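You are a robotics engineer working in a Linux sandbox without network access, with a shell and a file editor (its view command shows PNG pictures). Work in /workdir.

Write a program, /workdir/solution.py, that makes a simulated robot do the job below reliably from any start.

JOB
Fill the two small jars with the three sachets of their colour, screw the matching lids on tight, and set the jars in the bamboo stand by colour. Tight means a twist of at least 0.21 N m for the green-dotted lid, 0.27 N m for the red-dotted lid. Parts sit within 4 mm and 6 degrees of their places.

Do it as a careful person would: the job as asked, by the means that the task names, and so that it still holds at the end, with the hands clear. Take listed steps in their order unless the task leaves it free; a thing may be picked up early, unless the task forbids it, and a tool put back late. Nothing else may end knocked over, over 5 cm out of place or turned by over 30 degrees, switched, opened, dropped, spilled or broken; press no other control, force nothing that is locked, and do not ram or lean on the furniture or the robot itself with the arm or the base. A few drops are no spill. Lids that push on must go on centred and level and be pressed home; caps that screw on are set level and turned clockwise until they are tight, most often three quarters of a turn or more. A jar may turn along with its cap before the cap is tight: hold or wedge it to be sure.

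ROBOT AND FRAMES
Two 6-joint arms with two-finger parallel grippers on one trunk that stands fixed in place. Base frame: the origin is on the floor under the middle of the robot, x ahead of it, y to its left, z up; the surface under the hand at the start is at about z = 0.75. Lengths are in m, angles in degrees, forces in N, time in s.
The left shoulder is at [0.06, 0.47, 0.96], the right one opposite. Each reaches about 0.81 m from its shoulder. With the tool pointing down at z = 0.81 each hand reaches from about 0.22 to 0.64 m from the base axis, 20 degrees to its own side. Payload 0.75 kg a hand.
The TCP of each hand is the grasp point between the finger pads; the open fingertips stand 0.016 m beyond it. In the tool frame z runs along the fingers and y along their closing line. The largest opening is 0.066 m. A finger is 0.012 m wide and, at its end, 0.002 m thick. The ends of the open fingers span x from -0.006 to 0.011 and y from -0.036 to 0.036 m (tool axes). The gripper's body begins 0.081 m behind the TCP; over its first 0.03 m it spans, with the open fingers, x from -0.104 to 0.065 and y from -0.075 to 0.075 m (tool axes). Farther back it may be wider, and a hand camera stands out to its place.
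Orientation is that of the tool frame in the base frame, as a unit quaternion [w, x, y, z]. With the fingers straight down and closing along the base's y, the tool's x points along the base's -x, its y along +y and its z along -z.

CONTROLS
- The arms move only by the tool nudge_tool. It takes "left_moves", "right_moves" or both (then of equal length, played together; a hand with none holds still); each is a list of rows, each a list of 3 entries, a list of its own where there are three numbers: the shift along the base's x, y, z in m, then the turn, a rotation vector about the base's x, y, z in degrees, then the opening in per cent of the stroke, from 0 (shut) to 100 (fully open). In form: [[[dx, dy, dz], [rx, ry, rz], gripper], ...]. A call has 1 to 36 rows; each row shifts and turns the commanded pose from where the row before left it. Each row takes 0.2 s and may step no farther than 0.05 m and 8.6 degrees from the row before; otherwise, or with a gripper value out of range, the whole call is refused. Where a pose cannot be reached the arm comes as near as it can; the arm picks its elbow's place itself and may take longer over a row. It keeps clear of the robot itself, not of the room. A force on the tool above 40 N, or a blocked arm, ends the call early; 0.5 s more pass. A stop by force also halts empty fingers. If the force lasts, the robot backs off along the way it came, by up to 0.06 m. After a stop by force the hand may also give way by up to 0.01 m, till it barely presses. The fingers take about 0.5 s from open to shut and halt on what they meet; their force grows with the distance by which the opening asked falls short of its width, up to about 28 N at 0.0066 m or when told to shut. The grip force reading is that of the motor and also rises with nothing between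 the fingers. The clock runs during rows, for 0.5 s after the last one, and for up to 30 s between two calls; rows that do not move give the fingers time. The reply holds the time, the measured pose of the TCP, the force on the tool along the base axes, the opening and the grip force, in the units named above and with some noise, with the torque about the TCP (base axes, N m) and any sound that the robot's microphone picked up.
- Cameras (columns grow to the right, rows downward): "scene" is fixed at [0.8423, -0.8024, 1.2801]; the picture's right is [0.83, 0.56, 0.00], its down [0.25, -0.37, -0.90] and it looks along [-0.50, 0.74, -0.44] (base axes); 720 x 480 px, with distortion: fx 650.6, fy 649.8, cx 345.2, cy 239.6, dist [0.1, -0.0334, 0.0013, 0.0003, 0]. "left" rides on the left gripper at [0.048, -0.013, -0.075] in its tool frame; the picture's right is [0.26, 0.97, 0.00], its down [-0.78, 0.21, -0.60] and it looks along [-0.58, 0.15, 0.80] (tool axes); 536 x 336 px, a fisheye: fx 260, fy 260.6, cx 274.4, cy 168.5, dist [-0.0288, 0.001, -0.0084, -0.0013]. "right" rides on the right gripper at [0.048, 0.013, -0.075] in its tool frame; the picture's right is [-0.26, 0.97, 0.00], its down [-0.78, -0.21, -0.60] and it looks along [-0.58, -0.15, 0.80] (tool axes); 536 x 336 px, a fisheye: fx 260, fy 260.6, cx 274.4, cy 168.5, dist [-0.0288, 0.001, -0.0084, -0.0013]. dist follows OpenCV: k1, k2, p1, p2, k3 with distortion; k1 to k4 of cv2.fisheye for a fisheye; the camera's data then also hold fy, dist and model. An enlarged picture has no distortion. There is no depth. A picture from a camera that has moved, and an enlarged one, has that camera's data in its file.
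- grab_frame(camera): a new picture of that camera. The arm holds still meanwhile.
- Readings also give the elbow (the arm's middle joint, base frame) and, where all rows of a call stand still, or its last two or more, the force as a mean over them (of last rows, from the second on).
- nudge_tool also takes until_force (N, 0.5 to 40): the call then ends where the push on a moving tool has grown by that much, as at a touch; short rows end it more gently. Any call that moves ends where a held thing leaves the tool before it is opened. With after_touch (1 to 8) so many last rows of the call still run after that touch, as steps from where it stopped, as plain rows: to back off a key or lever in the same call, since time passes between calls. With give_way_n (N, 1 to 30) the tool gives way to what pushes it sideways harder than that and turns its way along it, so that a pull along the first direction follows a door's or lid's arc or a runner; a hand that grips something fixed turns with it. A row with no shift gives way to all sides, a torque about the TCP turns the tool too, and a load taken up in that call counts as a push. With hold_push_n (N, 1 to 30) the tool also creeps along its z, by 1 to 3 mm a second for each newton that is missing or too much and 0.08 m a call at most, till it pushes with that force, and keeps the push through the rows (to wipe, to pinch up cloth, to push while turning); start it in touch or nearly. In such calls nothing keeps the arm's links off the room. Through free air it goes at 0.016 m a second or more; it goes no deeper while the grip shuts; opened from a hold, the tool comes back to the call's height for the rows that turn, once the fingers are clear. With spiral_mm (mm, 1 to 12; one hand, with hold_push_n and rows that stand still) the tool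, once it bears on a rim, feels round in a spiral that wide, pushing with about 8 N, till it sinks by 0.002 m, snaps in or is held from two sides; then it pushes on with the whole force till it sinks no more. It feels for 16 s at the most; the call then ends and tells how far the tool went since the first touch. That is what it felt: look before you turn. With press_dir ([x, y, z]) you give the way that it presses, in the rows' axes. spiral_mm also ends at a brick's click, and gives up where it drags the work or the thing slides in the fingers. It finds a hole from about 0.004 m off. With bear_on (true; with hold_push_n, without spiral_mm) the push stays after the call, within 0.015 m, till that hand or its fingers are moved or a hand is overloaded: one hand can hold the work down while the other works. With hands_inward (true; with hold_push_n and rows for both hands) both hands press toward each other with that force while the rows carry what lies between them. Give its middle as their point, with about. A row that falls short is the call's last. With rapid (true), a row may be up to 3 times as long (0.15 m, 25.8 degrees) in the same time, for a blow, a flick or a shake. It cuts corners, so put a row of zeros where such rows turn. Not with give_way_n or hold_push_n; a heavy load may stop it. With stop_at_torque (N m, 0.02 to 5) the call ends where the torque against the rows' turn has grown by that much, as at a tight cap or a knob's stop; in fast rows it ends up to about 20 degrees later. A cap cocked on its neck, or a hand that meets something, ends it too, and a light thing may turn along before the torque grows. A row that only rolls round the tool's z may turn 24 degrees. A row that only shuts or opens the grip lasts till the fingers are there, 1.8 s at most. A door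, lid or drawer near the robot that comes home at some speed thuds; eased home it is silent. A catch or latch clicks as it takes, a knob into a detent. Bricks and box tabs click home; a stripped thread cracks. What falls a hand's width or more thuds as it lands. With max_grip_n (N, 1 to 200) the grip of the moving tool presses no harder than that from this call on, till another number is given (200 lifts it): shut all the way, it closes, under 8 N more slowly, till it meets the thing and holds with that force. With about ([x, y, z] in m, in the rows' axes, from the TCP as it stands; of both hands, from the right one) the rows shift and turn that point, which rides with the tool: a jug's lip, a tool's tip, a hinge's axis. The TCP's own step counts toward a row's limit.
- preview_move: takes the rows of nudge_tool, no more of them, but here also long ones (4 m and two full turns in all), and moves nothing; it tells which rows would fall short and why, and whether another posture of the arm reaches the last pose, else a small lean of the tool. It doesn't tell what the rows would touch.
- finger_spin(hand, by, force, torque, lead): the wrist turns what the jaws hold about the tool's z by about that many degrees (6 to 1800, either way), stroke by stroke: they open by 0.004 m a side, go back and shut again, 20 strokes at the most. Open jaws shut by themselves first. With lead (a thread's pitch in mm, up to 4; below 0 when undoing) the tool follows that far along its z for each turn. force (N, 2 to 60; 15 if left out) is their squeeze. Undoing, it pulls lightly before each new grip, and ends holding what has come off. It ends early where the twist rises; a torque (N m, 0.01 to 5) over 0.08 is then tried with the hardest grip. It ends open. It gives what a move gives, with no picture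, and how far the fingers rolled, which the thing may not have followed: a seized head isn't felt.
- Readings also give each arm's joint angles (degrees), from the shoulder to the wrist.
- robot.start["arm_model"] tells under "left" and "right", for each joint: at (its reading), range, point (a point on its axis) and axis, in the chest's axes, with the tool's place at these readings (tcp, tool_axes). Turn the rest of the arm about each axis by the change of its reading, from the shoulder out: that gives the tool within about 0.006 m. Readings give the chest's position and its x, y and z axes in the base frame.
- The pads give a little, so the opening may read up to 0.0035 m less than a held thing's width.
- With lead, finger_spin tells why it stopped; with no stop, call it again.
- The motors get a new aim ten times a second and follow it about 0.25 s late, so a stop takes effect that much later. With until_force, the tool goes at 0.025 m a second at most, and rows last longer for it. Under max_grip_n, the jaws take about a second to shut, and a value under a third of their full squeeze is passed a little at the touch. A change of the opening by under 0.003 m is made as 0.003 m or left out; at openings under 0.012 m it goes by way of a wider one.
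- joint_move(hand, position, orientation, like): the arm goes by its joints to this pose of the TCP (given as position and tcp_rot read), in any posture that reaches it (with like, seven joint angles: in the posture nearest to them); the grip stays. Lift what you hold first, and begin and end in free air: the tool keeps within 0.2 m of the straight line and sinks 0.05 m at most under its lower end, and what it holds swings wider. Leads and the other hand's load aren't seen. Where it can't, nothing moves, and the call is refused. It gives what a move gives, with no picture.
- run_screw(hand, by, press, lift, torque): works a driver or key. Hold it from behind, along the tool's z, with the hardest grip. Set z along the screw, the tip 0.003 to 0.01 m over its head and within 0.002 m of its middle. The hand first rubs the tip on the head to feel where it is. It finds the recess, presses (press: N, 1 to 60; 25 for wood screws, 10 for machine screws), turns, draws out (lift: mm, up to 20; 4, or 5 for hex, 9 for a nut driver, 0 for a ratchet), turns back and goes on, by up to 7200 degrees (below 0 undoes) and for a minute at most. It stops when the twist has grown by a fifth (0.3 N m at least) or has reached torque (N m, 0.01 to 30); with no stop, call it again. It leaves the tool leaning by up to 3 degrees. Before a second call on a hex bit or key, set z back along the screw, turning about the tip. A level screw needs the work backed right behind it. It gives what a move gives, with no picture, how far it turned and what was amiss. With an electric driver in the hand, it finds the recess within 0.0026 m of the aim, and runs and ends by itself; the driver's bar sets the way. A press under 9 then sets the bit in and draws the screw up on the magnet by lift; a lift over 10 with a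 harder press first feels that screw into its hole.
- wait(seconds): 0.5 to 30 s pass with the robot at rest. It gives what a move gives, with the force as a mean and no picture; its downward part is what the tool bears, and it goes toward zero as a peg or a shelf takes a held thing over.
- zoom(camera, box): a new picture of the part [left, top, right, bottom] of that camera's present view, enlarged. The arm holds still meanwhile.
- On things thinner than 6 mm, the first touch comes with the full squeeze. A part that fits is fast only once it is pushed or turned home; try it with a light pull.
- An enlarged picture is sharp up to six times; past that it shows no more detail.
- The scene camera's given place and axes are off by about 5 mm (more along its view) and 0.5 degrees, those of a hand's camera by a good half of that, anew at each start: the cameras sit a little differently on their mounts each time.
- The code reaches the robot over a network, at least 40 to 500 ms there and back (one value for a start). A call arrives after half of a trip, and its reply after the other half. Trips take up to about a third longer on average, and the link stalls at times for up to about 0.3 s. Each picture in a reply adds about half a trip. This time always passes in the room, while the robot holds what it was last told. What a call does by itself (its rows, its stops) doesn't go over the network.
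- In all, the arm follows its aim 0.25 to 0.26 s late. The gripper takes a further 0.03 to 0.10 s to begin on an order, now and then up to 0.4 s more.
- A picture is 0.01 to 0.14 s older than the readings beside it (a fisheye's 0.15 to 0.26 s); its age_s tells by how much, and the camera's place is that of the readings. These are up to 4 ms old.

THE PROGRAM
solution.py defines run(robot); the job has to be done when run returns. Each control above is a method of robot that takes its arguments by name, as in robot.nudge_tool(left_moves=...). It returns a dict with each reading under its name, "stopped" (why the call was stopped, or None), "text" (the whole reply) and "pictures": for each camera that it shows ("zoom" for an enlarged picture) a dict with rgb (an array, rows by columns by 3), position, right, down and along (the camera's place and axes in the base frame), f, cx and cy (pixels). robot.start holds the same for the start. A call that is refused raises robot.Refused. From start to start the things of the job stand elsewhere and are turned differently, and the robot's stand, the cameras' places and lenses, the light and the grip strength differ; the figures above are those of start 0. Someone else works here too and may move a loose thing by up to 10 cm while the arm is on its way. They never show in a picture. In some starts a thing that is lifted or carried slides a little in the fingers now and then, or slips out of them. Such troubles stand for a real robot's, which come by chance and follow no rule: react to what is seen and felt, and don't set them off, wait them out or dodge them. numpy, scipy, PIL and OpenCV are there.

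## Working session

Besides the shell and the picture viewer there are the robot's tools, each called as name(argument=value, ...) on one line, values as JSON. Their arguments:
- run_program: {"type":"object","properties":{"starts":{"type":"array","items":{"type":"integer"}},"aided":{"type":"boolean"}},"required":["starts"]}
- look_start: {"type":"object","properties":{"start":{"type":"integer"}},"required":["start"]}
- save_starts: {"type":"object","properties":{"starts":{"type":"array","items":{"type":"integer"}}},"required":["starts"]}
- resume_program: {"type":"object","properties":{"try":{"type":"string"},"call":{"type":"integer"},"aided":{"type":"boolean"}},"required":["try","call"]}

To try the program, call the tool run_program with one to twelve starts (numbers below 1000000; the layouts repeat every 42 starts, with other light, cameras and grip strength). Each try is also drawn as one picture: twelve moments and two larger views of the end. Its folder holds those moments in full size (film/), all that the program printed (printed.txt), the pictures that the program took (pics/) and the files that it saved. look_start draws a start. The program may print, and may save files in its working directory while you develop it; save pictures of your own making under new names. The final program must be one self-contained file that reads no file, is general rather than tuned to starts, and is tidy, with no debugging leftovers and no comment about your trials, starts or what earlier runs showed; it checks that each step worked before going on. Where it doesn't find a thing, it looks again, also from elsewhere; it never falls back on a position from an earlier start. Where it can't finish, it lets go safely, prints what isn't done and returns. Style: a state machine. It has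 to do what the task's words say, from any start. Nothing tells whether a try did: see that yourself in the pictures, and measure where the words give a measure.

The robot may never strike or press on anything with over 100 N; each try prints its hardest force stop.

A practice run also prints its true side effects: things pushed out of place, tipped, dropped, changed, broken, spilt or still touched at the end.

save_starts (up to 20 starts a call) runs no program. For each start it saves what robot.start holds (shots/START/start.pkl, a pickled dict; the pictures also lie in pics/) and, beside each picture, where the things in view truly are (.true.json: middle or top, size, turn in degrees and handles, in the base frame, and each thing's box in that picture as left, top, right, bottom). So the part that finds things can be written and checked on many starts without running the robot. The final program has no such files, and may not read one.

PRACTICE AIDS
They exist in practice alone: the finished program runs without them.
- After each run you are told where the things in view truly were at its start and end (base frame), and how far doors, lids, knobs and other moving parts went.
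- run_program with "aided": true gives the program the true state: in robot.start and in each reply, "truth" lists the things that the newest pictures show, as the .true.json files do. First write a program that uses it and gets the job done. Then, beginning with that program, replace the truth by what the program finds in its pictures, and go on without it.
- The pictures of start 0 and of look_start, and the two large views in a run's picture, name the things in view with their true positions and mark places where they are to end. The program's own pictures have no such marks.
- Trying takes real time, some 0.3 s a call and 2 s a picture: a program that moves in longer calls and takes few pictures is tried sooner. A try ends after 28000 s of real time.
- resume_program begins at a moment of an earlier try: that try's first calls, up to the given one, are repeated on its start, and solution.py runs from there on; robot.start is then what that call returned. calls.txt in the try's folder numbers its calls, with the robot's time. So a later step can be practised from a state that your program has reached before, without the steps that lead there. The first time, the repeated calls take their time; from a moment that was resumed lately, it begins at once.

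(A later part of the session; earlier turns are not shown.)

```bash
cd /workdir && cat src/00_base.py src/10_picture.py src/20_arm.py
```

```text
"""Fill two jars with tea sachets, screw their lids on tight and set them in the bamboo stand.

The right hand carries the jars and turns the lids. The left hand brings the sachets and steadies each
jar while its lid is turned. The things are found with the hand cameras, and the same sightings correct
the arms' readings. Lengths are in metres, angles in radians and poses are 4 x 4 matrices.
"""
import functools
import heapq
import itertools

import cv2
import numpy as np
from scipy.spatial import ConvexHull

DEG = np.pi / 180
MM = 0.001
X, Y, Z = np.eye(3)
COLOURS = ("green", "red")
TABLE = 0.75
STROKE = 0.066


class Trouble(Exception):
    """A step did not work out."""


def require(condition, complaint):
    if not condition:
        raise Trouble(complaint)


# ---------------------------------------------------------------- geometry

def length(v):
    return np.linalg.norm(v, axis=-1)


def unit(v):
    return v / np.maximum(length(v), 1e-12)[..., None]


def rot(vector):
    return cv2.Rodrigues(np.asarray(vector, float))[0]


def rotvec(matrix):
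    skew = np.array([matrix[2, 1] - matrix[1, 2], matrix[0, 2] - matrix[2, 0], matrix[1, 0] - matrix[0, 1]]) / 2
    angle = np.arctan2(length(skew), (np.trace(matrix) - 1) / 2)
    return unit(skew) * angle if angle < 3 else cv2.Rodrigues(np.ascontiguousarray(matrix))[0].ravel()


def frame(position=(0, 0, 0), axes=np.eye(3)):
    pose = np.eye(4)
    pose[:3, :3], pose[:3, 3] = axes, position
    return pose


def turn(vector):
    return frame(axes=rot(vector))


def twist(six):
    return frame(six[:3], rot(six[3:]))


def inverse(pose):
    return frame(-pose[:3, :3].T @ pose[:3, 3], pose[:3, :3].T)


def apply(pose, points):
    return np.asarray(points) @ pose[:3, :3].T + pose[:3, 3]


def shifted(pose, shift):
    return frame(pose[:3, 3] + shift, pose[:3, :3])


def difference(to, start):
    """Shift and turn, along the base axes, that lead from one pose to another."""
    return np.r_[to[:3, 3] - start[:3, 3], rotvec(to[:3, :3] @ start[:3, :3].T)]


def stepped(pose, step):
    return frame(pose[:3, 3] + step[:3], rot(step[3:]) @ pose[:3, :3])


def adjoint(pose):
    """The matrix that carries a small shift and turn out of the frame at this pose."""
    matrix = np.kron(np.eye(2), pose[:3, :3])
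    matrix[:3, 3:] = np.cross(pose[:3, 3], pose[:3, :3].T).T
    return matrix


def eased(count):
    """Shares of a way, in steps that are shorter at both ends."""
    shares = np.arange(1, count + 1) / count
    return shares - 0.4 * np.sin(2 * np.pi * shares) / (2 * np.pi)


def wrap(angle, period=2 * np.pi):
    return (angle + period / 2) % period - period / 2


def heading(vector):
    return np.arctan2(vector[1], vector[0])


def level(angle):
    return np.array([np.cos(angle), np.sin(angle), 0])


def tilt(pose):
    return np.arccos(np.clip(pose[2, 2], -1, 1))


def apart(pose, other):
    """The distance between two poses as seen from above."""
    return length(pose[:2, 3] - other[:2, 3])


def on_table(xy, yaw=0.0):
    return frame((xy[0], xy[1], TABLE), rot(Z * yaw))


def tool_axes(yaw, pitch=0.0):
    """Fingers down and the camera facing yaw, then swung up that way by pitch."""
    return rot(Z * yaw) @ rot(-Y * pitch) @ np.diag([-1.0, 1, -1])


def backed(tool, distance=0.045):
    return tool @ frame(-Z * distance)


def ring(count):
    angles = (np.arange(count) + 0.5) * 2 * np.pi / count
    return np.stack([np.cos(angles), np.sin(angles), np.zeros(count)], 1)


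def grid(*lines):
    return np.array(list(itertools.product(*lines)), float)


def box(low, high):
    return grid(*zip(low, high))


def block(size, at=np.zeros(3)):
    return box((-0.5, -0.5, 0), (0.5, 0.5, 1)) * size + at


def cylinder(radius, height):
    return np.concatenate([ring(16) * radius * 1.02 + Z * z for z in (0, height)])


class Body:
    """A shape made of convex parts, each given by its corners. With a pose it makes a solid."""

    def __init__(self, *parts):
        self.planes, points = [], []
        for corners in parts:
            hull = ConvexHull(corners)
            self.planes.append(np.unique(hull.equations.round(5), axis=0))
            for face in hull.simplices:
                for a, b in itertools.combinations(corners[np.sort(face)], 2):
                    points.append(np.linspace(a, b, min(int(length(a - b) / 0.02), 12) + 2))
        self.points = np.unique(np.concatenate(points).round(4), axis=0)
        self.middle = (self.points.min(0) + self.points.max(0)) / 2
        self.radius = length(self.points - self.middle).max()

    def distance(self, points):
        return np.min([(points @ planes[:, :3].T + planes[:, 3]).max(-1) for planes in self.planes], axis=0)

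    def hides(self, eye, points):
        """Which of the points lie behind it as seen from the eye. What is right by the eye is its own mount."""
        hidden, nearest = np.zeros(len(points), bool), 0.025 / length(points - eye)
        for planes in self.planes:
            rates = (points - eye) @ planes[:, :3].T + 1e-12
            shares = -(planes[:, :3] @ eye + planes[:, 3]) / rates
            enter, leave = np.where(rates < 0, shares, -9).max(1), np.where(rates > 0, shares, 9).min(1)
            hidden |= (nearest < enter) & (enter < np.minimum(leave, 0.99))
        return hidden


def gap(solid, other, enough=0.05):
    """The distance between two solids, roughly so beyond enough."""
    (body, pose), (other_body, other_pose) = solid, other
    relative = inverse(other_pose) @ pose
    rough = other_body.distance(apply(relative, body.middle)) - body.radius
    if rough > enough:
        return rough
    return min(other_body.distance(apply(relative, body.points)).min(),
               body.distance(apply(inverse(relative), other_body.points)).min())


# ---------------------------------------------------------------- choosing among options

UNFIT = 1000.0


def crowding(margin):
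    """The cost of a margin: none from 25 mm up, and prohibitive under 2 mm."""
    return max(0.025 / margin - 1, 0.0) if margin > 2 * MM else UNFIT


def cheapest(options, costs):
    """The option with the least sum of costs, and that sum. costs(option) yields them one by one."""
    queue = [(0.0, number, costs(option), option) for number, option in enumerate(options)]
    while queue and queue[0][0] < UNFIT:
        total, number, rest, option = heapq.heappop(queue)
        cost = next(rest, None)
        if cost is None:
            return option, total
        heapq.heappush(queue, (total + cost, number, rest, option))
    return None, UNFIT


# ---------------------------------------------------------------- pictures

def tint(colours):
    """Green against red and blue against green, whatever the brightness."""
    return np.diff(np.log(colours + 10))


class Picture:
    """An image with its lens and with the camera's pose in the base frame."""

    WOOD_TINT = np.array([-0.1, -0.29])

    def __init__(self, data, gains=1.0):
        self.rgb = (np.asarray(data["rgb"]) * gains).astype(np.float32)
        self.size = np.array(self.rgb.shape[1::-1])
        self.focal = np.array([data["f"], data.get("fy", data["f"])])
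        self.centre = np.array([data["cx"], data["cy"]])
        self.fisheye = data["dist"] if data.get("model") == "fisheye" else None
        u, _, v = np.linalg.svd(np.array([data["right"], data["down"], data["along"]], float).T)
        self.pose = frame(data["position"], u @ v)
        self.joints = None
        self._maps = {}

    @property
    def eye(self):
        return self.pose[:3, 3]

    def _radius(self, angle):
        """How far from the picture's centre a ray at this angle falls, in focal lengths."""
        if self.fisheye is None:
            return np.tan(angle)
        return angle * np.polyval([*self.fisheye[::-1], 1], angle ** 2)

    def pixels(self, points):
        local = (np.asarray(points) - self.eye) @ self.pose[:3, :3]
        aside = length(local[..., :2]) + 1e-12
        radius = self._radius(np.minimum(np.arctan2(aside, local[..., 2]), 1.4))
        return local[..., :2] * (radius / aside)[..., None] * self.focal + self.centre

    def on_plane(self, pixel, height):
        """Where the ray through a pixel meets the level plane at this height above the table."""
        aside = (pixel - self.centre) / self.focal
        angles = np.linspace(0, 1.4, 300)
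        angle = np.interp(length(aside), self._radius(angles), angles)
        ray = self.pose[:3, :3] @ np.r_[unit(aside) * np.sin(angle), np.cos(angle)]
        return self.eye + ray * (TABLE + height - self.eye[2]) / min(ray[2], -0.02)

    def contains(self, pixels, margin=4):
        return np.all((pixels >= margin) & (pixels <= self.size - 1 - margin), axis=-1)

    def map(self, kind):
        """How much each pixel looks like a kind of surface, from 0 to 1."""
        if kind not in self._maps:
            red, green, blue = np.moveaxis(np.log(cv2.GaussianBlur(self.rgb, (0, 0), 0.9) + 10), -1, 0)
            if kind == "red":
                value = (red - green - np.maximum(green - blue, 0) - 0.1) / 0.5
            elif kind == "green":
                value = (np.minimum(green - red, green - blue) - 0.03) / 0.3
            elif kind == "brown":
                table = (green - blue > 0.1) & (np.abs(red - green - 0.12) < 0.1) & (np.log(120) < red) & (red < np.log(255))
                hue = red - green - 0.35 * (green - blue)
                value = (hue - np.median(np.append(hue[table], 0)) - 0.03) / 0.08
            elif kind == "vivid":
                value = np.maximum(np.ptp([red, green, blue], axis=0) / 0.3 - 1, (np.maximum(red, green) - np.log(220)) / 0.15)
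            else:
                value = (np.log(105) - np.maximum(red, np.maximum(green, blue))) / 0.5
            self._maps[kind] = np.clip(value, 0, 1).astype(np.float32)
        return self._maps[kind]

    def sample(self, kind, pixels):
        image = self.rgb if kind == "rgb" else self.map(kind)
        flat = np.asarray(pixels, np.float32).reshape(-1, 2)
        values = cv2.remap(image, np.resize(flat, (-(-len(flat) // 512), 512, 2)), None, cv2.INTER_LINEAR)
        return values.reshape((-1,) + image.shape[2:])[:len(flat)].reshape(np.shape(pixels)[:-1] + image.shape[2:])

    def white_balance(self):
        """Gains for red, green and blue that undo a strong colour cast, judged by the table before the robot."""
        pixels = self.pixels(grid(np.arange(0.36, 0.55, 0.005), np.arange(-0.3, 0.7, 0.005), [TABLE]))
        colours = self.sample("rgb", pixels)
        brightness = colours.max(1) * self.contains(pixels)
        cast = np.median(tint(colours[brightness >= 0.5 * np.percentile(brightness, 97)]), 0) - self.WOOD_TINT
        cast *= np.clip(length(cast) / 0.1 - 1, 0, 1)
        return np.exp([cast[0], 0, -cast[1]])

    def patches(self, kind, height, least=25):
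        """Where the larger patches of a kind of surface lie, if they are at this height and near the robot."""
        _, _, stats, middles = cv2.connectedComponentsWithStats((self.map(kind) > 0.5).astype(np.uint8))
        points = [self.on_plane(middle, height) for middle in middles[1:][stats[1:, cv2.CC_STAT_AREA] >= least]]
        return [point for point in points if 0.15 < point[0] < 0.85 and abs(point[1]) < 0.8]

    def edges(self, kind, pixels, normals, reach):
        """Where a surface ends along each normal, to a fraction of a pixel, and whether it plainly does."""
        steps = np.arange(-reach - 3, reach + 4.0)
        p = self.sample(kind, pixels[:, None] + normals[:, None] * steps[:, None])
        drop = p[:, :-6] + p[:, 1:-5] + p[:, 2:-4] - p[:, 4:-2] - p[:, 5:-1] - p[:, 6:]
        best = (drop * (1 - 0.3 * (steps[3:-3] / reach) ** 2)).argmax(1)
        found = pixels + normals * steps[3:-3][best, None]
        colours = self.sample("rgb", found[:, None] + normals[:, None] * np.linspace(-4, 4, 17)[:, None])
        near, far = colours[:, :3].mean(1), colours[:, -3:].mean(1)
        share = np.einsum("ijk,ik->ij", colours - far[:, None], near - far) / (length(near - far)[:, None] ** 2 + 1)
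        found += normals * (np.clip(share, 0, 1).sum(1) * 0.5 - 4.25)[:, None]
        return found, (drop.max(1) > 0.75) & self.contains(found)

    def match(self, thing, pose, reach, plane=(X, Y)):
        """Slide a thing's outline in a plane round a pose. Gives the best score, up to 1, and its pose."""
        step = max(MM, reach / 10)
        line = np.arange(-reach, reach + step / 2, step)
        shifts = (grid(line, line) @ np.array(plane))[:, None]
        scores = [np.zeros((len(shifts), 1))]
        for kind, points, outward in thing.outline(apply(inverse(pose), self.eye)):
            if len(points):
                inside, outside = (self.sample(kind, self.pixels(apply(pose, (points + outward * off)[::2]) + shifts))
                                   for off in (-1.2 * step, 1.2 * step))
                scores.append(inside - outside)
        scores = np.concatenate(scores, 1).mean(1)
        return scores.max(), shifted(pose, shifts[scores.argmax(), 0])


class Sighting:
    """A thing's pose fitted to its edges in one picture. cover is the share of them that fit."""

    def __init__(self, picture, thing, pose, in_view, reaches=(10, 5, 3)):
        self.picture, self.pose, self.cover = picture, pose, 0.0
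        prior = 1 / np.where(thing.unseen, 1e-4, [0.01, 0.01, 0.01, 0.05, 0.05, 0.1]) ** 2
        for reach in reaches:
            points, found, normals, total = self._edges(thing, in_view, reach)
            if len(points) < 14:
                self.cover = 0.0
                return
            start = self.pose

            def misses(step):
                return np.sum((picture.pixels(apply(start @ twist(step), points)) - found) * normals, 1)

            step, scale = np.zeros(6), max(reach / 5, 0.4 * thing.roughness)
            for looseness in (4, 3, 2, 1, 1, 1, 1):
                miss = misses(step)
                slopes = np.stack([(misses(step + d) - miss) / 1e-5 for d in np.eye(6) * 1e-5], 1)
                weights = 1 / (scale ** 2 + (miss / looseness) ** 2)
                self.information = slopes.T @ (slopes * weights[:, None]) + np.diag(prior)
                drift = difference(inverse(pose) @ start @ twist(step), frame())
                step -= np.linalg.solve(self.information, slopes.T @ (miss * weights) + prior * drift)
            self.pose = start @ twist(step)
            self.cover = np.sum(np.abs(misses(step)) < thing.roughness) / total

    def _edges(self, thing, in_view, reach):
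        picture, rows, total = self.picture, [np.zeros((0, 7))], 0
        for kind, points, outward in thing.outline(apply(inverse(self.pose), picture.eye)):
            if len(points) < 3:
                continue
            pixels = picture.pixels(apply(self.pose, points))
            away = picture.pixels(apply(self.pose, points + outward * MM)) - pixels
            ahead, behind = np.roll(pixels, -1, 0) - pixels, pixels - np.roll(pixels, 1, 0)
            lengths = length([ahead, behind])
            along = np.where((lengths[0] < lengths[1])[:, None], ahead, behind)
            along = np.where((lengths.max(0) < 1.3 * lengths.min(0))[:, None], ahead + behind, along)
            normals = unit(along[:, ::-1] * [1, -1])
            normals *= np.sign(np.sum(normals * away, 1))[:, None]
            found, plain = picture.edges(kind, pixels, normals, reach)
            visible = in_view(apply(self.pose, points))
            rows.append(np.concatenate([points, found, normals], 1)[plain & visible])
            total += visible.sum()
        rows = np.concatenate(rows)
        return rows[:, :3], rows[:, 3:5], rows[:, 5:], total


# ---------------------------------------------------------------- arms

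@functools.lru_cache(maxsize=None)
def hand_body(opening_mm):
    """Fingers, rail, cameras, motor and wrist, in the tool's frame."""
    half = opening_mm / 2
    finger = np.concatenate([grid((-2, 8), (half, half + 2), [17]), grid((-22, 28), (half + 4, half + 22), (-40, -68))])
    parts = (finger, finger * (1, -1, 1), box((-30, -75, -95), (35, 75, -68)), box((35, -30, -92), (65, 30, -72)),
             box((-110, -24, -135), (17, 24, -92)), box((-35, -35, -230), (35, 35, -95)))
    return Body(*(part * MM for part in parts))


class Arm:
    """One arm with its camera. Its poses are true ones: the readings, corrected by its calibration."""

    LOW = np.array([-172, -101, 4, -172, -102, -172]) * DEG
    HIGH = np.array([172, 68, 175, 172, 123, 172]) * DEG
    LEAST_STEP = np.array([0.05, 0.05, 0.07, 0.15, 0.12, 0.25]) * DEG
    FOREARM = Body(box((-0.02, -0.04, -0.04), (0.3, 0.04, 0.04)))
    holder = None

    def __init__(self, robot, side, pair):
        self.robot, self.side, self.pair = robot, side, pair
        model = robot.start["arm_model"][side]
        points, chest = np.array(model["point"]), np.array(robot.start["chest position"])
        self.shoulder = chest + points[1]
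        self.upper, self.fore, self.hand = length(np.diff([*points[1::2], model["tcp"]], axis=0))
        self.crank = np.arccos((points[3] - points[1])[2] / self.upper) - model["at"][1] * DEG
        self.signs = np.array([1, 1, 1, 1, 1, 1] if side == "right" else [-1, 1, 1, -1, 1, -1])
        self.lens = Picture(robot.start["pictures"][side])
        self.gains = self.lens.white_balance()
        self.mount = inverse(frame(chest + model["tcp"], np.array(model["tool_axes"]).T)) @ self.lens.pose
        self.errors, self.slots = np.zeros(12), None
        self.grip = 100.0
        self.lag = np.zeros((6, 2))
        self.lag_doubt = np.array([np.diag([0, slack * DEG]) ** 2 for slack in (0.05, 0.2, 0.1, 0.05, 0.08, 0.05)])
        self._read(robot.start)
        self._restart()

    # -- kinematics

    def links(self, q):
        """The poses of the forearm and of the tool at these joint angles."""
        waist = rot(Z * q[0])
        elbow = self.shoulder + waist @ rot(Y * (q[1] + self.crank)) @ Z * self.upper
        forearm = waist @ rot(Y * (q[1] + q[2] - np.pi / 2))
        hand = forearm @ rot(X * q[3]) @ rot(Y * q[4]) @ rot(X * q[5])
        tcp = elbow + forearm[:, 0] * self.fore + hand[:, 0] * self.hand
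        return frame(elbow, forearm), frame(tcp, hand @ rot(Y * np.pi / 2))

    def forward(self, q):
        return self.links(q)[1]

    def solve(self, tool, near=None):
        """The joint angles for a tool pose, stretched toward it if it is too far."""
        to_wrist = tool[:3, 3] - tool[:3, 2] * self.hand - self.shoulder
        span, upper, fore = length(to_wrist), self.upper, self.fore
        lift = np.arccos(np.clip((upper ** 2 + span ** 2 - fore ** 2) / (2 * upper * span), -1, 1))
        bend = np.arccos(np.clip((span ** 2 - upper ** 2 - fore ** 2) / (2 * upper * fore), -1, 1))
        q = np.zeros(6)
        q[:3] = heading(to_wrist), np.arctan2(length(to_wrist[:2]), to_wrist[2]) - lift - self.crank, bend + self.crank
        m = (rot(Z * q[0]) @ rot(Y * (q[1] + q[2] - np.pi / 2))).T @ tool[:3, :3] @ rot(-Y * np.pi / 2)
        q[3:] = np.arctan2(m[1, 0], -m[2, 0]), np.arccos(np.clip(m[0, 0], -1, 1)), np.arctan2(m[0, 1], m[0, 2])
        if np.abs(wrap(q - (0 if near is None else near)))[[3, 5]] @ (2, 1) > 1.5 * np.pi:
            q[3:] = wrap(q[3] + np.pi), -q[4], wrap(q[5] + np.pi)
        return q if near is None else near + wrap(q - near)

    def tool_at(self, q):
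        return self.forward(q + self.errors[:6])

    def camera_at(self, q):
        return self.tool_at(q) @ self.mount @ twist(self.errors[6:])

    def joints_for(self, tool, near=None):
        return self.solve(tool, near) - self.errors[:6]

    def bearing(self, point):
        return heading(point - self.shoulder)

    def strain(self, q):
        """The cost of coming near the arm's full stretch or a joint's limit."""
        stretch = (self.upper + self.fore) * (1 - np.cos((q[2] - self.crank) / 2))
        return crowding(stretch) + crowding(0.3 * min((q - self.LOW).min(), (self.HIGH - q).min()))

    def wobble(self, tool):
        """The cost of working where the arm follows small moves badly: stretched out or with an awkward wrist."""
        q = self.joints_for(tool)
        return ((max(0, 72 * DEG - q[2] + self.crank) / (12 * DEG)) ** 2 + min(8, crowding(0.07 * abs(q[4])))
                + min(3, max(0, abs(q[3]) / (8 * DEG) - 9)))

    def solids(self, q, opening=None):
        forearm, tool = self.links(q + self.errors[:6])
        return [(hand_body(round((self.opening if opening is None else opening) / MM)), tool), (self.FOREARM, forearm)]

    # -- readings

    @property
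    def pose(self):
        return self.tool_at(self.joints)

    @property
    def opening(self):
        return self.reading[self.side + "_opening"]

    @property
    def torque(self):
        return np.array(self.reading[self.side + "_wrist_torque"])

    def _read(self, reply):
        self.reading = reply
        w, *v = reply[self.side + "_tcp_rot"]
        tool = frame(reply[self.side + "_position"], rot(unit(np.array(v)) * 2 * np.arctan2(length(v), w)))
        angles = np.delete(reply[self.side + "_joint angles"], 2) * DEG * self.signs
        self.joints = self.solve(tool, angles) if abs(angles[4]) > 10 * DEG and angles[2] > 25 * DEG else angles

    # -- motion

    def _lead(self, q, ways):
        """How far the command must lead each joint: against its weight, and against friction on its way."""
        upper, fore, hand = np.sin(q[1] + self.crank), np.sin(q[1] + q[2]), np.sin(q[1] + q[2] + q[4])
        sag = np.array([0, 1.04 * upper + 0.71 * fore + 0.4 * hand, 0.05 * fore + 0.32 * hand, 0, 0.24 * hand, 0])
        slack = np.array([0.16, 0.86 + 0.45 * upper, 0.4 + 0.11 * upper, 0.08, 0.22, 0.15])
        return (ways * slack - sag) * DEG + self.lag[:, 0] + ways * self.lag[:, 1]

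    def _learn_lag(self, moved, ways, misses):
        """Correct the lead of each joint that was to move by how far it has missed its goal."""
        self.lag_doubt[:, 0, 0] += (0.04 * DEG) ** 2 + (0.003 * length(moved)) ** 2
        for j in np.flatnonzero(ways):
            h = np.array([1, ways[j]])
            gain = self.lag_doubt[j] @ h / (h @ self.lag_doubt[j] @ h + (0.12 * DEG) ** 2)
            self.lag[j] += gain * np.clip(misses[j], -DEG, DEG)
            self.lag_doubt[j] -= np.outer(gain, h @ self.lag_doubt[j])

    def at_rest(self, q):
        """The command that just bears the arm's weight, so that it doesn't creep on."""
        return self.forward(q + self._lead(q, 0))

    def _restart(self):
        """At the start and after a stop the command begins anew from about where the tool is."""
        self.lag[:, 0] = 0
        self.lag_doubt[:, 0, 0] += (0.3 * DEG) ** 2
        self.command = self.at_rest(self.joints)

    def _jump(self, q):
        """Go by the joints. Unlike rows, which are relative, this sets the command outright."""
        pose = self.at_rest(q)
        spin = rotvec(pose[:3, :3]) / 2
        reply = self.robot.joint_move(hand=self.side, position=pose[:3, 3].tolist(),
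                                      orientation=np.r_[np.cos(length(spin)), unit(spin) * np.sin(length(spin))].tolist(),
                                      like=np.insert(q * self.signs / DEG, 2, 0).tolist())
        self.command = pose
        return reply

    def _check(self, reply):
        """Take in the reply to a move. One that was stopped or fell short leaves the commands unknown."""
        for arm in self.pair:
            arm._read(reply)
        complaint = reply["stopped"] or " ".join(str(reply[name]) for name in reply if "out of reach" in name)
        if complaint:
            for arm in self.pair if reply["stopped"] else [self]:
                arm._restart()
                arm._jump(arm.joints)
            raise Trouble(f"the {self.side} arm's move ended early: {complaint}")

    def send(self, poses, **options):
        """Command poses as they are."""
        rows = []
        for pose in poses:
            step = difference(pose, self.command)
            count = int(max(length(step[:3]) / 0.049, length(step[3:]) / (8.4 * DEG))) + 1
            shift, spin = np.round(step[:3] / count, 4), np.round(step[3:] / count / DEG, 1)
            rows += [[shift.tolist(), spin.tolist(), self.grip]] * count
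            self.command = stepped(self.command, np.r_[shift, spin * DEG] * count)
        for first in range(0, len(rows), 36):
            self._check(self.robot.nudge_tool(**{self.side + "_moves": rows[first:first + 36]}, **options))

    def follow(self, path, touching=False):
        """Lead the arm through a list of joint angles, one a row, making up for the joints' lag."""
        before = q = self.joints
        ways, poses = np.zeros(6), []
        for goal in path + path[-1:] * 2:
            goal = np.clip(goal, self.LOW, self.HIGH)
            moving = np.abs(goal - q) > self.LEAST_STEP
            ways, q = np.where(moving, np.sign(goal - q), ways), np.where(moving, goal, q)
            poses.append(self.forward(q + self._lead(q, ways)))
        self.send(poses + [self.at_rest(q)])
        if not touching:
            self._learn_lag(q - before, ways, q - self.joints)

    def traverse(self, path):
        """Follow a way through free air. Where the wrist is nearly straight rows go astray, so there go by the joints."""
        is_bent = np.abs([q[4] for q in [self.joints] + path]) > 7 * DEG
        for by_rows, rows in itertools.groupby(zip(is_bent[1:] & is_bent[:-1], path), key=lambda row: row[0]):
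            leg = [q for _, q in rows]
            if by_rows:
                self.follow(leg)
            else:
                self._check(self._jump(leg[-1]))

    def line(self, q, goal, speed=0.15):
        """Joint angles, one a row, that take the tool straight to a pose."""
        start, path = self.tool_at(q), [q]
        step = difference(goal, start)
        for share in eased(int(1.4 * max(length(step[:3]) / (0.2 * speed), length(step[3:]) / (7 * DEG))) + 1):
            ahead = self.joints_for(stepped(start, step * share), path[-1])
            path += list(np.linspace(path[-1], ahead, int(np.abs(ahead - path[-1]).max() / (10 * DEG)) + 2)[1:])
        return path[1:]

    def arc(self, q, goal):
        """Joint angles, one a row, that take the tool to a pose by turning all joints evenly."""
        change = self.joints_for(goal) - q
        count = int(np.abs(change * [2, 2, 1.5, 1, 1, 0.8]).max() / (5 * DEG)) + 1
        return [q + change * share for share in eased(count)]

    def roll_to(self, angle):
        """Joint angles, one a row, that turn the last joint alone."""
        change = np.eye(6)[5] * (angle - self.joints[5])
        return [self.joints + change * share for share in eased(int(abs(change[5]) / (6 * DEG)) + 1)]

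    def move(self, *goals, speed=0.06, touching=False):
        path = [self.joints]
        for goal in goals:
            path += self.line(path[-1], goal, speed)
        self.follow(path[1:], touching)

    def miss(self, goal):
        step = difference(goal, self.pose)
        return max(length(step[:3]), 0.1 * length(step[3:]))

    def settle(self, goal, within=MM, speed=0.06):
        """Go straight to a pose through free air and trim till it is met that nearly."""
        if self.miss(goal) > 4 * MM:
            self.move(goal, speed=speed)
        for late in range(-4, 9):
            if self.miss(goal) < within + max(late, 0) * 0.4 * MM:
                return
            if late > 0 and self.miss(goal) > 7 * MM:
                break
            self.follow([self.joints + 0.9 * (self.joints_for(goal, self.joints) - self.joints)])
        raise Trouble(f"the {self.side} hand doesn't get to its aim")

    def dip(self, entry, depth):
        """Go down through a pose by the shoulder alone, since the other joints would stray as they set off."""
        goal = self.joints_for(entry, self.joints)
        shoulder = np.eye(6)[1]
        per_metre = shoulder / length(entry[:2, 3] - self.shoulder[:2])
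        self.settle(self.tool_at(goal - per_metre * 0.008), 2 * MM)
        for within in np.linspace(0.3, 0.9, 13) * MM:
            errors = (goal - self.joints) * (1 - shoulder)
            if apart(self.tool_at(goal - errors), entry) < within:
                break
            self.follow([self.joints + 0.9 * errors])
        way = (goal - self.joints) * shoulder + per_metre * depth
        self.follow([self.joints + way * share for share in eased(6)], touching=True)

    def set_grip(self, width, force=200):
        self.grip = float(np.clip(100 * width / STROKE, 0, 100))
        self.send([self.command] * 3, max_grip_n=force)

    # -- camera

    def _picture(self, data):
        picture = Picture(data, self.gains)
        self.joints = picture.joints = self.solve(picture.pose @ inverse(self.mount), self.joints)
        picture.pose = self.camera_at(self.joints)
        return picture

    def look(self):
        return self._picture(self.robot.grab_frame(camera=self.side)["pictures"][self.side])

    def zoom(self, points):
        """An enlarged picture of these points, as far as the camera has them in view."""
        self.lens.pose = self.camera_at(self.joints)
        pixels = np.clip(self.lens.pixels(points), 0, self.lens.size)
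        half = np.clip(np.ptp(pixels, axis=0).max() / 2 + 6, 40, 160)
        middle = np.clip((pixels.min(0) + pixels.max(0)) / 2, half, self.lens.size - half)
        corners = np.clip(np.r_[middle - half, middle + half], 0, np.tile(self.lens.size, 2))
        return self._picture(self.robot.zoom(camera=self.side, box=corners.tolist())["pictures"]["zoom"])
```

```bash
cd /workdir && cat src/30_things.py src/40_scene.py src/45_table.py
```

```text
# ---------------------------------------------------------------- things

class Thing:
    """Something whose pose is kept in the frame of its holder: a hand, another thing or (None) the room.

    Its own frame has the origin in the middle of its foot. outline(eye) lists, for an eye in that frame,
    (kind of surface, points on that surface's edge, directions that lead off the surface).
    guesses(picture) lists poses on the table where a picture may show it. roughness is how many pixels its
    edges stray from the outline, vagueness by how many degrees its lean is misread from the side and from
    above, and unseen marks the shifts and turns that its outline doesn't tell.
    """

    body = width = None
    is_round, grip_force, eye_level = False, 200, 0.02
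    least_cover, roughness, vagueness = 0.6, 1.2, (0, 0)

    def __init__(self, name, colour=None):
        self.name, self.colour = name, colour
        self.holder = self.anchor = self.errors = self.slots = self.taken_from = None
        self.is_missed = True

    @property
    def unseen(self):
        return 0, 0, 0, 0, 0, self.is_round

    @property
    def found(self):
        return all(link.anchor is not None for link in self.chain if isinstance(link, Thing))

    @property
    def held(self):
        """Its pose in its holder's frame."""
        return self.anchor @ twist(self.errors)

    @property
    def pose(self):
        return self.holder.pose @ self.held if self.holder else self.held

    @property
    def chain(self):
        """Itself, its holder, that one's holder and so on."""
        links = [self]
        while links[-1].holder:
            links.append(links[-1].holder)
        return links

    def at(self, height):
        return apply(self.pose, Z * height)

    def fits(self, arm):
        """Whether a shut hand's opening is the thing's width."""
        return -4 * MM < arm.opening - self.width < 2 * MM

    def misreading(self, eye):
        """The covariance of the errors in lean and distance that its fitted outline has as a whole."""
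        ray, lever = eye - Z * self.eye_level, adjoint(frame(Z * self.eye_level))[:, 3:5]
        slide = np.r_[ray * 0.6, 0, 0, 0]
        lean = np.interp(unit(ray)[2] ** 2, (0, 1), self.vagueness) * DEG
        return lean ** 2 * (lever @ lever.T + np.outer(slide, slide))


def box_rim(size, eye):
    """Points and outward directions on the silhouette of a flat box that is seen from above."""
    points, outward, half = [], [], np.array(size) / 2
    for out, along, count in ((X, Y, 24), (Y, X, 40), (-X, Y, 24), (-Y, X, 40)):
        middle = out * half + Z * (0 if (eye - out * half) @ out > 0 else size[2])
        points.append(middle + np.outer(np.linspace(-0.92, 0.92, count), along * half))
        outward.append(np.tile(out, (count, 1)))
    return np.concatenate(points), np.concatenate(outward)


class Lid(Thing):
    RADIUS, HEIGHT, DOT_RADIUS, DOT_HEIGHT = 0.030, 0.016, 0.015, 0.0155
    TIGHT = {"green": 0.21, "red": 0.27}
    body, width = Body(cylinder(RADIUS, HEIGHT)), 2 * RADIUS
    is_round, vagueness = True, (0.1, 0.1)

    def outline(self, eye):
        return [(self.colour, ring(72) * self.DOT_RADIUS + Z * self.DOT_HEIGHT, ring(72))]

    def guesses(self, picture):
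        return [on_table(point) for point in picture.patches(self.colour, self.DOT_HEIGHT)]


class Jar(Thing):
    RADIUS, HEIGHT, BAND, NECK = 0.0291, 0.134, (0.0627, 0.0907), 0.12
    LID_SET, LID_HOME = 0.126, 0.1215
    body, width = Body(cylinder(RADIUS, HEIGHT)), 2 * RADIUS
    is_round, least_cover, vagueness, eye_level = True, 0.4, (0.2, 1.2), np.mean(BAND)

    def outline(self, eye):
        """The near half of its coloured band. From low down the far half shows behind the lower edge."""
        (low, high), facing = self.BAND, heading(eye)
        half = np.arccos(min(1, self.RADIUS / max(length(eye[:2]), 1e-6)))
        arc = np.array([level(facing + angle) for angle in np.linspace(-0.9, 0.9, 40) * half]) * self.RADIUS
        rims = [(high, Z)] + [(low, -Z)] * bool(eye[2] > low + 4 * MM)
        points, outward = [arc + Z * height for height, _ in rims], [np.tile(way, (40, 1)) for _, way in rims]
        for side in (level(facing - half), level(facing + half)):
            points.append(side * self.RADIUS + np.outer(np.linspace(low + 3 * MM, high - 3 * MM, 12), Z))
            outward.append(np.tile(side, (12, 1)))
        return [(self.colour, np.concatenate(points), np.concatenate(outward))]

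    def guesses(self, picture):
        points = picture.patches(self.colour, np.mean(self.BAND), 60)
        return [on_table(point + level(heading(point - picture.eye)) * 0.015) for point in points]


class Stand(Thing):
    SIZE, WELLS = (0.176, 0.084, 0.024), {"green": X * -0.047, "red": X * 0.047}
    FELT, LIP = (0.0259, 0.0062), (0.0318, 0.0242)
    body, least_cover, vagueness = Body(block(SIZE)), 0.52, (0.25, 0.25)

    def well(self, colour):
        return self.pose @ frame(self.WELLS[colour] + Z * self.FELT[1])

    def outline(self, eye):
        """In each well the edge of the felt and the part of the lip that hides it."""
        parts = []
        for colour, centre in self.WELLS.items():
            points, outward = [], []
            for (radius, height), (other_radius, other_height) in ((self.FELT, self.LIP), (self.LIP, self.FELT)):
                edge = centre + ring(60) * radius + Z * height
                crossing = eye + (edge - eye) * (other_height - eye[2]) / (height - eye[2])
                seen = length((crossing - centre)[:, :2]) < other_radius - MM
                points.append(edge[seen])
                outward.append(ring(60)[seen])
            parts.append((colour, np.concatenate(points), np.concatenate(outward)))
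        return parts

    def guesses(self, picture):
        pairs = itertools.product(*(picture.patches(colour, 0.015) for colour in COLOURS))
        return [on_table((green + red) / 2, heading(red - green)) for green, red in pairs
                if 0.075 < length(red - green) < 0.115]


class Rack(Thing):
    PLATE, POCKET = (0.172, 0.084, 0.006), (0.048, 0.018, 0.05)
    PLACES = grid((-0.056, 0, 0.056), (-0.022, 0.022), [0])
    body, vagueness = Body(block(PLATE), block((0.16, 0.062, POCKET[2]))), (0.4, 0.4)

    def outline(self, eye):
        """The rim of its plate, as far as the pockets leave it in view."""
        points, outward = box_rim(self.PLATE, eye)
        seen = ~Rack.pockets().hides(eye, points + outward * MM)
        return [("brown", points[seen], outward[seen])]

    @staticmethod
    @functools.lru_cache(maxsize=None)
    def pockets():
        return Body(*(block(np.add(Rack.POCKET, 3 * MM), place) for place in Rack.PLACES))

    def guesses(self, picture):
        return [on_table(point, yaw) for point in picture.patches("brown", 0.025, 600)
                for yaw in np.arange(-np.pi, 0, 7.5 * DEG)]


class Sachet(Thing):
    SIZE = (0.036, 0.007, 0.120)
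    body, width, grip_force = Body(block(SIZE)), SIZE[1], 8
    least_cover, roughness, unseen = 0.55, 3.0, (0, 1, 0, 1, 0, 1)

    def outline(self, eye):
        """Its long edges below the fingers, and the line where its glossy print begins above the grey seam."""
        heights = np.linspace(0.015, 0.085, 20)
        edge = np.outer(np.interp(heights, (0.015, 0.033), (0.0172, 0.0164)), X) + np.outer(heights, Z)
        foot = np.outer(np.linspace(-0.014, 0.014, 20), X) + Z * 0.0127
        return [(self.colour, np.concatenate([edge, edge * (-1, 1, 1)]), np.repeat([X, -X], 20, axis=0)),
                ("vivid", foot, np.tile(-Z, (20, 1)))]


class Fingertips(Thing):
    EDGES = np.array([[(7.8, 1.75, 16.8), (11.1, 8.65, 0.8), (1, 0, 0.3)],
                      [(-2.0, 0, 16.6), (7.8, 0, 16.8), (0, 0, 1)],
                      [(-2.0, 0, 16.6), (-7.6, 1.55, 0.6), (-1, 0, 0)]])

    def outline(self, eye):
        shares = np.linspace(0.15, 0.85, 12)[:, None]
        return [("dark", ((start + (end - start) * shares) * MM + Y * self.holder.opening / 2) * mirror,
                 np.tile(off, (12, 1))) for mirror in ((1, 1, 1), (1, -1, 1)) for start, end, off in self.EDGES]


# ---------------------------------------------------------------- what is known

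class Scene:
    """The things' poses and the errors of the arms' readings, estimated together by a Kalman filter."""

    ARM_SPREAD = np.r_[np.array([1, 0.7, 0.7, 2, 2, 2]) * DEG, 3 * MM, 3 * MM, 4.5 * MM, [0.3 * DEG] * 3]
    VIEW_NOISE = np.r_[[0.4 * MM] * 3, [0.08 * DEG] * 3]
    STANDING = np.r_[0.03, 0.03, 0.3 * MM, 0.05 * DEG, 0.05 * DEG, 0.2]
    GRIPPED = np.r_[2 * MM, 0.3 * MM, 2 * MM, 0.7 * DEG, 3 * DEG, 0.7 * DEG]
    ON_NECK = np.r_[1.5 * MM, 1.5 * MM, 4 * MM, 5 * DEG, 5 * DEG, 0]
    FIXED = np.zeros(6)
    BENCH = (Body(box((-0.2, -0.8, 0.5), (0.183, 0.8, 0.848))), frame())

    def __init__(self, robot):
        self.arms = []
        self.arms += [Arm(robot, side, self.arms) for side in ("left", "right")]
        self.jars = {colour: Jar(colour + " jar", colour) for colour in COLOURS}
        self.lids = {colour: Lid(colour + "-dotted lid", colour) for colour in COLOURS}
        self.stand, self.rack = Stand("stand"), Rack("rack")
        self.sachets = [Sachet("sachet") for _ in Rack.PLACES]
        self.fingertips = {arm: Fingertips("fingertips") for arm in self.arms}
        self.loose = [self.stand, *self.lids.values(), *self.jars.values(), self.rack]
        self.things = self.loose + self.sachets
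        members = self.arms + self.things + list(self.fingertips.values())
        ends = np.cumsum([12 if member in self.arms else 6 for member in members])
        self.state, self.doubt = np.zeros(ends[-1]), np.zeros((ends[-1], ends[-1]))
        for member, first, end in zip(members, np.r_[0, ends], ends):
            member.slots, member.errors = np.arange(first, end), self.state[first:end]
        for arm, tips in self.fingertips.items():
            self.put(tips, arm, frame(), self.FIXED)
        for sachet in self.sachets:
            self.put_in_pocket(sachet)
        self.postures, self.surprises = {arm: arm.joints for arm in self.arms}, 0

    # -- bookkeeping

    def mistrust(self, arm):
        self.doubt[arm.slots, arm.slots] += self.ARM_SPREAD ** 2

    def put(self, thing, holder, held, spread):
        """Forget where a thing has been seen and expect it at a pose in a holder's frame."""
        thing.holder, thing.anchor, thing.errors[:] = holder, held, 0
        self.doubt[thing.slots] = self.doubt[:, thing.slots] = 0
        self.loosen(thing, spread)

    def loosen(self, thing, spread):
        """Allow for a thing's having shifted. In a hand the spread is one about the TCP."""
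        lever = adjoint(inverse(thing.anchor)) if thing.holder in self.arms else np.eye(6)
        self.doubt[np.ix_(thing.slots, thing.slots)] += lever * spread ** 2 @ lever.T

    def put_down(self, thing, pose):
        self.put(thing, None, on_table(pose[:2, 3], heading(pose[:3, 0])), self.STANDING)

    def put_in_pocket(self, sachet):
        self.put(sachet, self.rack, frame(Rack.PLACES[self.sachets.index(sachet)] + Z * Rack.PLATE[2]), self.FIXED)

    def put_in_hand(self, thing, arm):
        """The thing's x is made the way the hand faces, as far as its shape allows."""
        held = inverse(arm.pose) @ thing.pose
        facing = heading(held[2, :3] - held[0, :3])
        held = held @ turn(Z * (facing if thing.is_round else facing - wrap(facing, np.pi)))
        is_on_jar = isinstance(thing.holder, Jar)
        self.put(thing, arm, shifted(held, -Y * held[1, 3]), self.GRIPPED)
        thing.taken_from = thing.taken_from if is_on_jar else thing.pose

    def held_by(self, holder):
        return [thing for thing in self.things if thing.holder is holder]

    def solids(self, *left_out):
        """All that is known to be in the room, but for some things or arms and whatever they hold."""
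        things = [thing for thing in self.things if thing.found and not set(thing.chain) & set(left_out)]
        solids = [(thing.body, thing.pose) for thing in things if not isinstance(thing.holder, Jar) or thing in self.loose]
        return [self.BENCH] + solids + [solid for arm in self.arms if arm not in left_out for solid in arm.solids(arm.joints)]

    # -- seeing

    def view(self, arm, picture, thing=None):
        """A test of which points a hand's picture shows, with nothing but the thing itself in the way."""
        pose = thing.pose if thing else None
        solids = [solid for solid in self.solids() if not np.array_equal(solid[1], pose)]
        blockers = [(body, inverse(pose)) for body, pose in solids + arm.solids(picture.joints)[:1]]

        def in_view(points):
            seen = picture.contains(picture.pixels(points))
            for body, back in blockers:
                seen &= ~body.hides(apply(back, picture.eye), apply(back, points))
            return seen
        return in_view

    def absorb(self, arm, thing, sighting):
        """Take in a sighting, unless it doesn't agree with what is known."""
        for each in self.arms:
            self.doubt[each.slots[:6], each.slots[:6]] += (0.08 * DEG) ** 2 * np.abs(each.joints - self.postures[each])
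            self.postures[each] = each.joints
        slots = np.unique(np.concatenate([link.slots for link in [arm] + thing.chain]))
        back, before = inverse(sighting.pose) @ sighting.picture.pose, self.state.copy()

        def miss(change):
            self.state[slots] = before[slots] + change
            return difference(back @ inverse(arm.camera_at(sighting.picture.joints)) @ thing.pose, frame())

        noise = np.linalg.inv(sighting.information) + adjoint(back) * self.VIEW_NOISE ** 2 @ adjoint(back).T
        noise += np.diag(thing.unseen) + thing.misreading(back[:3, 3])
        change = np.zeros_like(before)
        for _ in range(3):
            now = miss(change[slots])
            slopes = np.stack([(miss(change[slots] + d) - now) / 1e-6 for d in np.eye(len(slots)) * 1e-6], 1)
            surprise = slopes @ change[slots] - now
            weight = np.linalg.inv(slopes @ self.doubt[np.ix_(slots, slots)] @ slopes.T + noise)
            gain = self.doubt[:, slots] @ slopes.T @ weight
            change = gain @ surprise
        sighting.oddness = np.sqrt(surprise @ weight @ surprise)
        agrees = sighting.oddness < 7
        self.state[:] = before + change * agrees
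        self.doubt -= gain @ slopes @ self.doubt[slots] * agrees
        self.doubt = (self.doubt + self.doubt.T) / 2
        return agrees

    def shown(self, arm, thing):
        """The points of a thing's outline that a hand's camera should have in view, and their share."""
        arm.lens.pose, arm.lens.joints = arm.camera_at(arm.joints), arm.joints
        parts = thing.outline(apply(inverse(thing.pose), arm.lens.eye))
        points = apply(thing.pose, np.concatenate([part[1] for part in parts]))
        seen = self.view(arm, arm.lens, thing)(points)
        return points[seen], seen.mean()

    def fit(self, arm, picture, thing, reach):
        """The best fit of a thing that may have slid over the table, or slid and swivelled between the fingers."""
        in_view = self.view(arm, picture, thing)
        if thing.holder not in self.arms:
            _, pose = picture.match(thing, thing.pose, reach)
            return Sighting(picture, thing, picture.match(thing, pose, 5 * MM)[1], in_view)
        hand = thing.holder.pose
        matches = [picture.match(thing, hand @ turn(Y * swivel * 3 * reach) @ thing.held, reach, hand[:3, [0, 2]].T)
                   for swivel in range(-3, 4)]
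        sightings = [Sighting(picture, thing, pose, in_view, (30, 20, 10, 5, 3)) for _, pose in matches]
        for sighting in sightings:
            sighting.cover *= thing.body.distance(apply(inverse(sighting.pose), apply(hand, Z * 0.008))) < 0.01
        return max(sightings, key=lambda sighting: sighting.cover)

    def sight(self, arm, thing, reach=0.008, extra_cover=0.0):
        """Measure a thing within reach of where it is expected. Tells whether it is there."""
        points, share = self.shown(arm, thing)
        if share < 0.25:
            return False
        picture = arm.zoom((points[:, None] + box([-reach / 2] * 3, [reach / 2] * 3)).reshape(-1, 3))
        sighting = self.fit(arm, picture, thing, reach)
        if sighting.cover < thing.least_cover + extra_cover:
            return False
        if not self.absorb(arm, thing, sighting):
            doubt, self.surprises = self.doubt.copy(), self.surprises + 1
            self.loosen(thing, self.GRIPPED * 6 if thing.holder in self.arms else self.STANDING)
            if not self.absorb(arm, thing, sighting):
                self.doubt = doubt
                return False
        thing.is_missed = False
        return True

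    def track(self, arm, thing):
        """Measure a thing that may have shifted a little, on the table or in the fingers."""
        if thing.holder in self.arms:
            self.loosen(thing, self.GRIPPED / 2)
        thing.is_missed = True
        return self.sight(arm, thing, extra_cover=0.1) or self.sight(arm, thing, 0.035)

    def sight_fingertips(self, arm):
        tips = self.fingertips[arm]
        picture = arm.zoom(apply(arm.pose, box((-0.015, -0.048, 0), (0.018, 0.048, 0.022))))
        sighting = Sighting(picture, tips, arm.pose, lambda points: picture.contains(picture.pixels(points)), (30, 10, 4))
        return sighting.cover > 0.7 and self.absorb(arm, tips, sighting)

    def discover(self, arm, picture, thing):
        """Search a wide picture for a thing that stands on the table, and measure it if it is there."""
        last_known = thing.found and thing.pose.copy()
        others = [other for other in self.loose if not other.is_missed and not other.holder]
        guesses = [pose for pose in thing.guesses(picture)
                   if all(other.body.distance(apply(inverse(other.pose), pose[:3, 3] + Z * 0.01)) > 0.01 for other in others)]
        matches = sorted((picture.match(thing, pose, 0.025) for pose in guesses), key=lambda match: -match[0])
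        for score, pose in matches[:2]:
            if score > 0.3:
                self.put_down(thing, pose)
                if self.sight(arm, thing, 0.012, 0.15):
                    return True
        thing.anchor = None
        if last_known is not False:
            self.put_down(thing, last_known)
        return False

    @staticmethod
    def colour_share(arm, colour, points):
        """The share of these points at which a hand's camera sees a colour."""
        picture = arm.zoom(points)
        return np.mean(picture.sample(colour, picture.pixels(points)) > 0.4)

    def colour_votes(self, arm, picture, sachet):
        """How much of a sachet's face shows each colour, and how much of that face is in view."""
        toward = unit(apply(inverse(sachet.pose), picture.eye) - Z * 0.08)[1]
        face = grid(np.linspace(-0.012, 0.012, 5), [np.sign(toward) * 3.5 * MM], np.linspace(0.06, 0.104, 12))
        points = apply(sachet.pose, face)
        pixels, seen = picture.pixels(points), self.view(arm, picture, sachet)(points)
        shares = [picture.sample(colour, pixels) > 0.4 for colour in COLOURS] + [seen]
        return np.mean(np.array(shares) & seen, 1) * abs(toward)


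class TableMap:
    """Where the table is bare, and where low or tall clutter may stand.

    A place is free at some height if the cameras have seen the table top's colour through it.
    """

    CELL, LOW_CLUTTER = 0.01, 0.08
    LINES = np.arange(0.1, 0.9, CELL), np.arange(-0.7, 0.7, CELL)

    def __init__(self, scene, views):
        cells, shape = grid(*self.LINES, [TABLE]), [len(line) for line in self.LINES]
        near = np.min([thing.body.distance(apply(inverse(thing.pose), cells + Z * MM)) for thing in scene.loose], 0)
        heights, votes = (0, 0.065, 0.11), np.zeros((3, len(cells)))
        for arm, picture in views:
            picture.pose = arm.camera_at(picture.joints)
            colours = picture.sample("rgb", picture.pixels(cells))
            seen = scene.view(arm, picture)(cells) & (unit(picture.eye - cells)[:, 2] > 0.3)
            round_things = seen & (near > 0.015) & (near < 0.04)
            if round_things.sum() > 20:
                wood = np.median(colours[round_things], 0)
                is_wood = (length(tint(colours) - tint(wood)) < 0.14) & (colours[:, 1] < max(1.2 * wood[1], 240))
                vote = seen * np.where(is_wood, 3, -1)
                for layer, height in zip(votes, heights):
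                    behind = picture.eye + (cells - picture.eye) / (1 - height / (picture.eye[2] - TABLE))
                    layer += self._at(vote.reshape(shape), behind)
        bare = cv2.medianBlur(((votes[0] > 0) | (near < 0.008)).astype(np.uint8).reshape(shape), 5)
        _, patches = cv2.connectedComponents(bare)
        bare &= np.isin(patches, patches[near.reshape(shape) < 0.008])
        table = cv2.fillConvexPoly(np.zeros_like(bare), cv2.convexHull(cv2.findNonZero(bare)), 1)
        disc = cv2.getStructuringElement(cv2.MORPH_ELLIPSE, (9, 9))
        low, tall = (cv2.morphologyEx((layer < 0).reshape(shape) & within, cv2.MORPH_OPEN, disc)
                     for layer, within in zip(votes[1:], (table, table & (1 - bare))))
        self.room, self.low, self.tall = self._depths(bare), self._depths(low), self._depths(tall)

    def _depths(self, mask):
        """How deep each cell lies in a region; below zero outside it."""
        inside, outside = (cv2.distanceTransform(part, cv2.DIST_L2, 5) for part in (mask, 1 - mask))
        return np.clip(np.where(mask, inside - 0.5, 0.5 - outside) * self.CELL, -1, 1)

    def _at(self, layer, points):
        return layer[tuple(np.clip(np.round((points[..., i] - line[0]) / self.CELL).astype(int), 0, len(line) - 1)
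                           for i, line in enumerate(self.LINES))]

    def room_at(self, points):
        """How far bare table stretches round each point."""
        return self._at(self.room, points)

    def cost(self, solids):
        """The cost of coming near clutter. It is never prohibitive, since the map is on the safe side."""
        points = np.concatenate([apply(pose, body.points) for body, pose in solids])
        low = np.minimum(self._at(self.low, points), TABLE + self.LOW_CLUTTER - points[:, 2])
        return max(0.0, max(low.max(), self._at(self.tall, points).max()) / 0.006 + 3) ** 2 / 2
```

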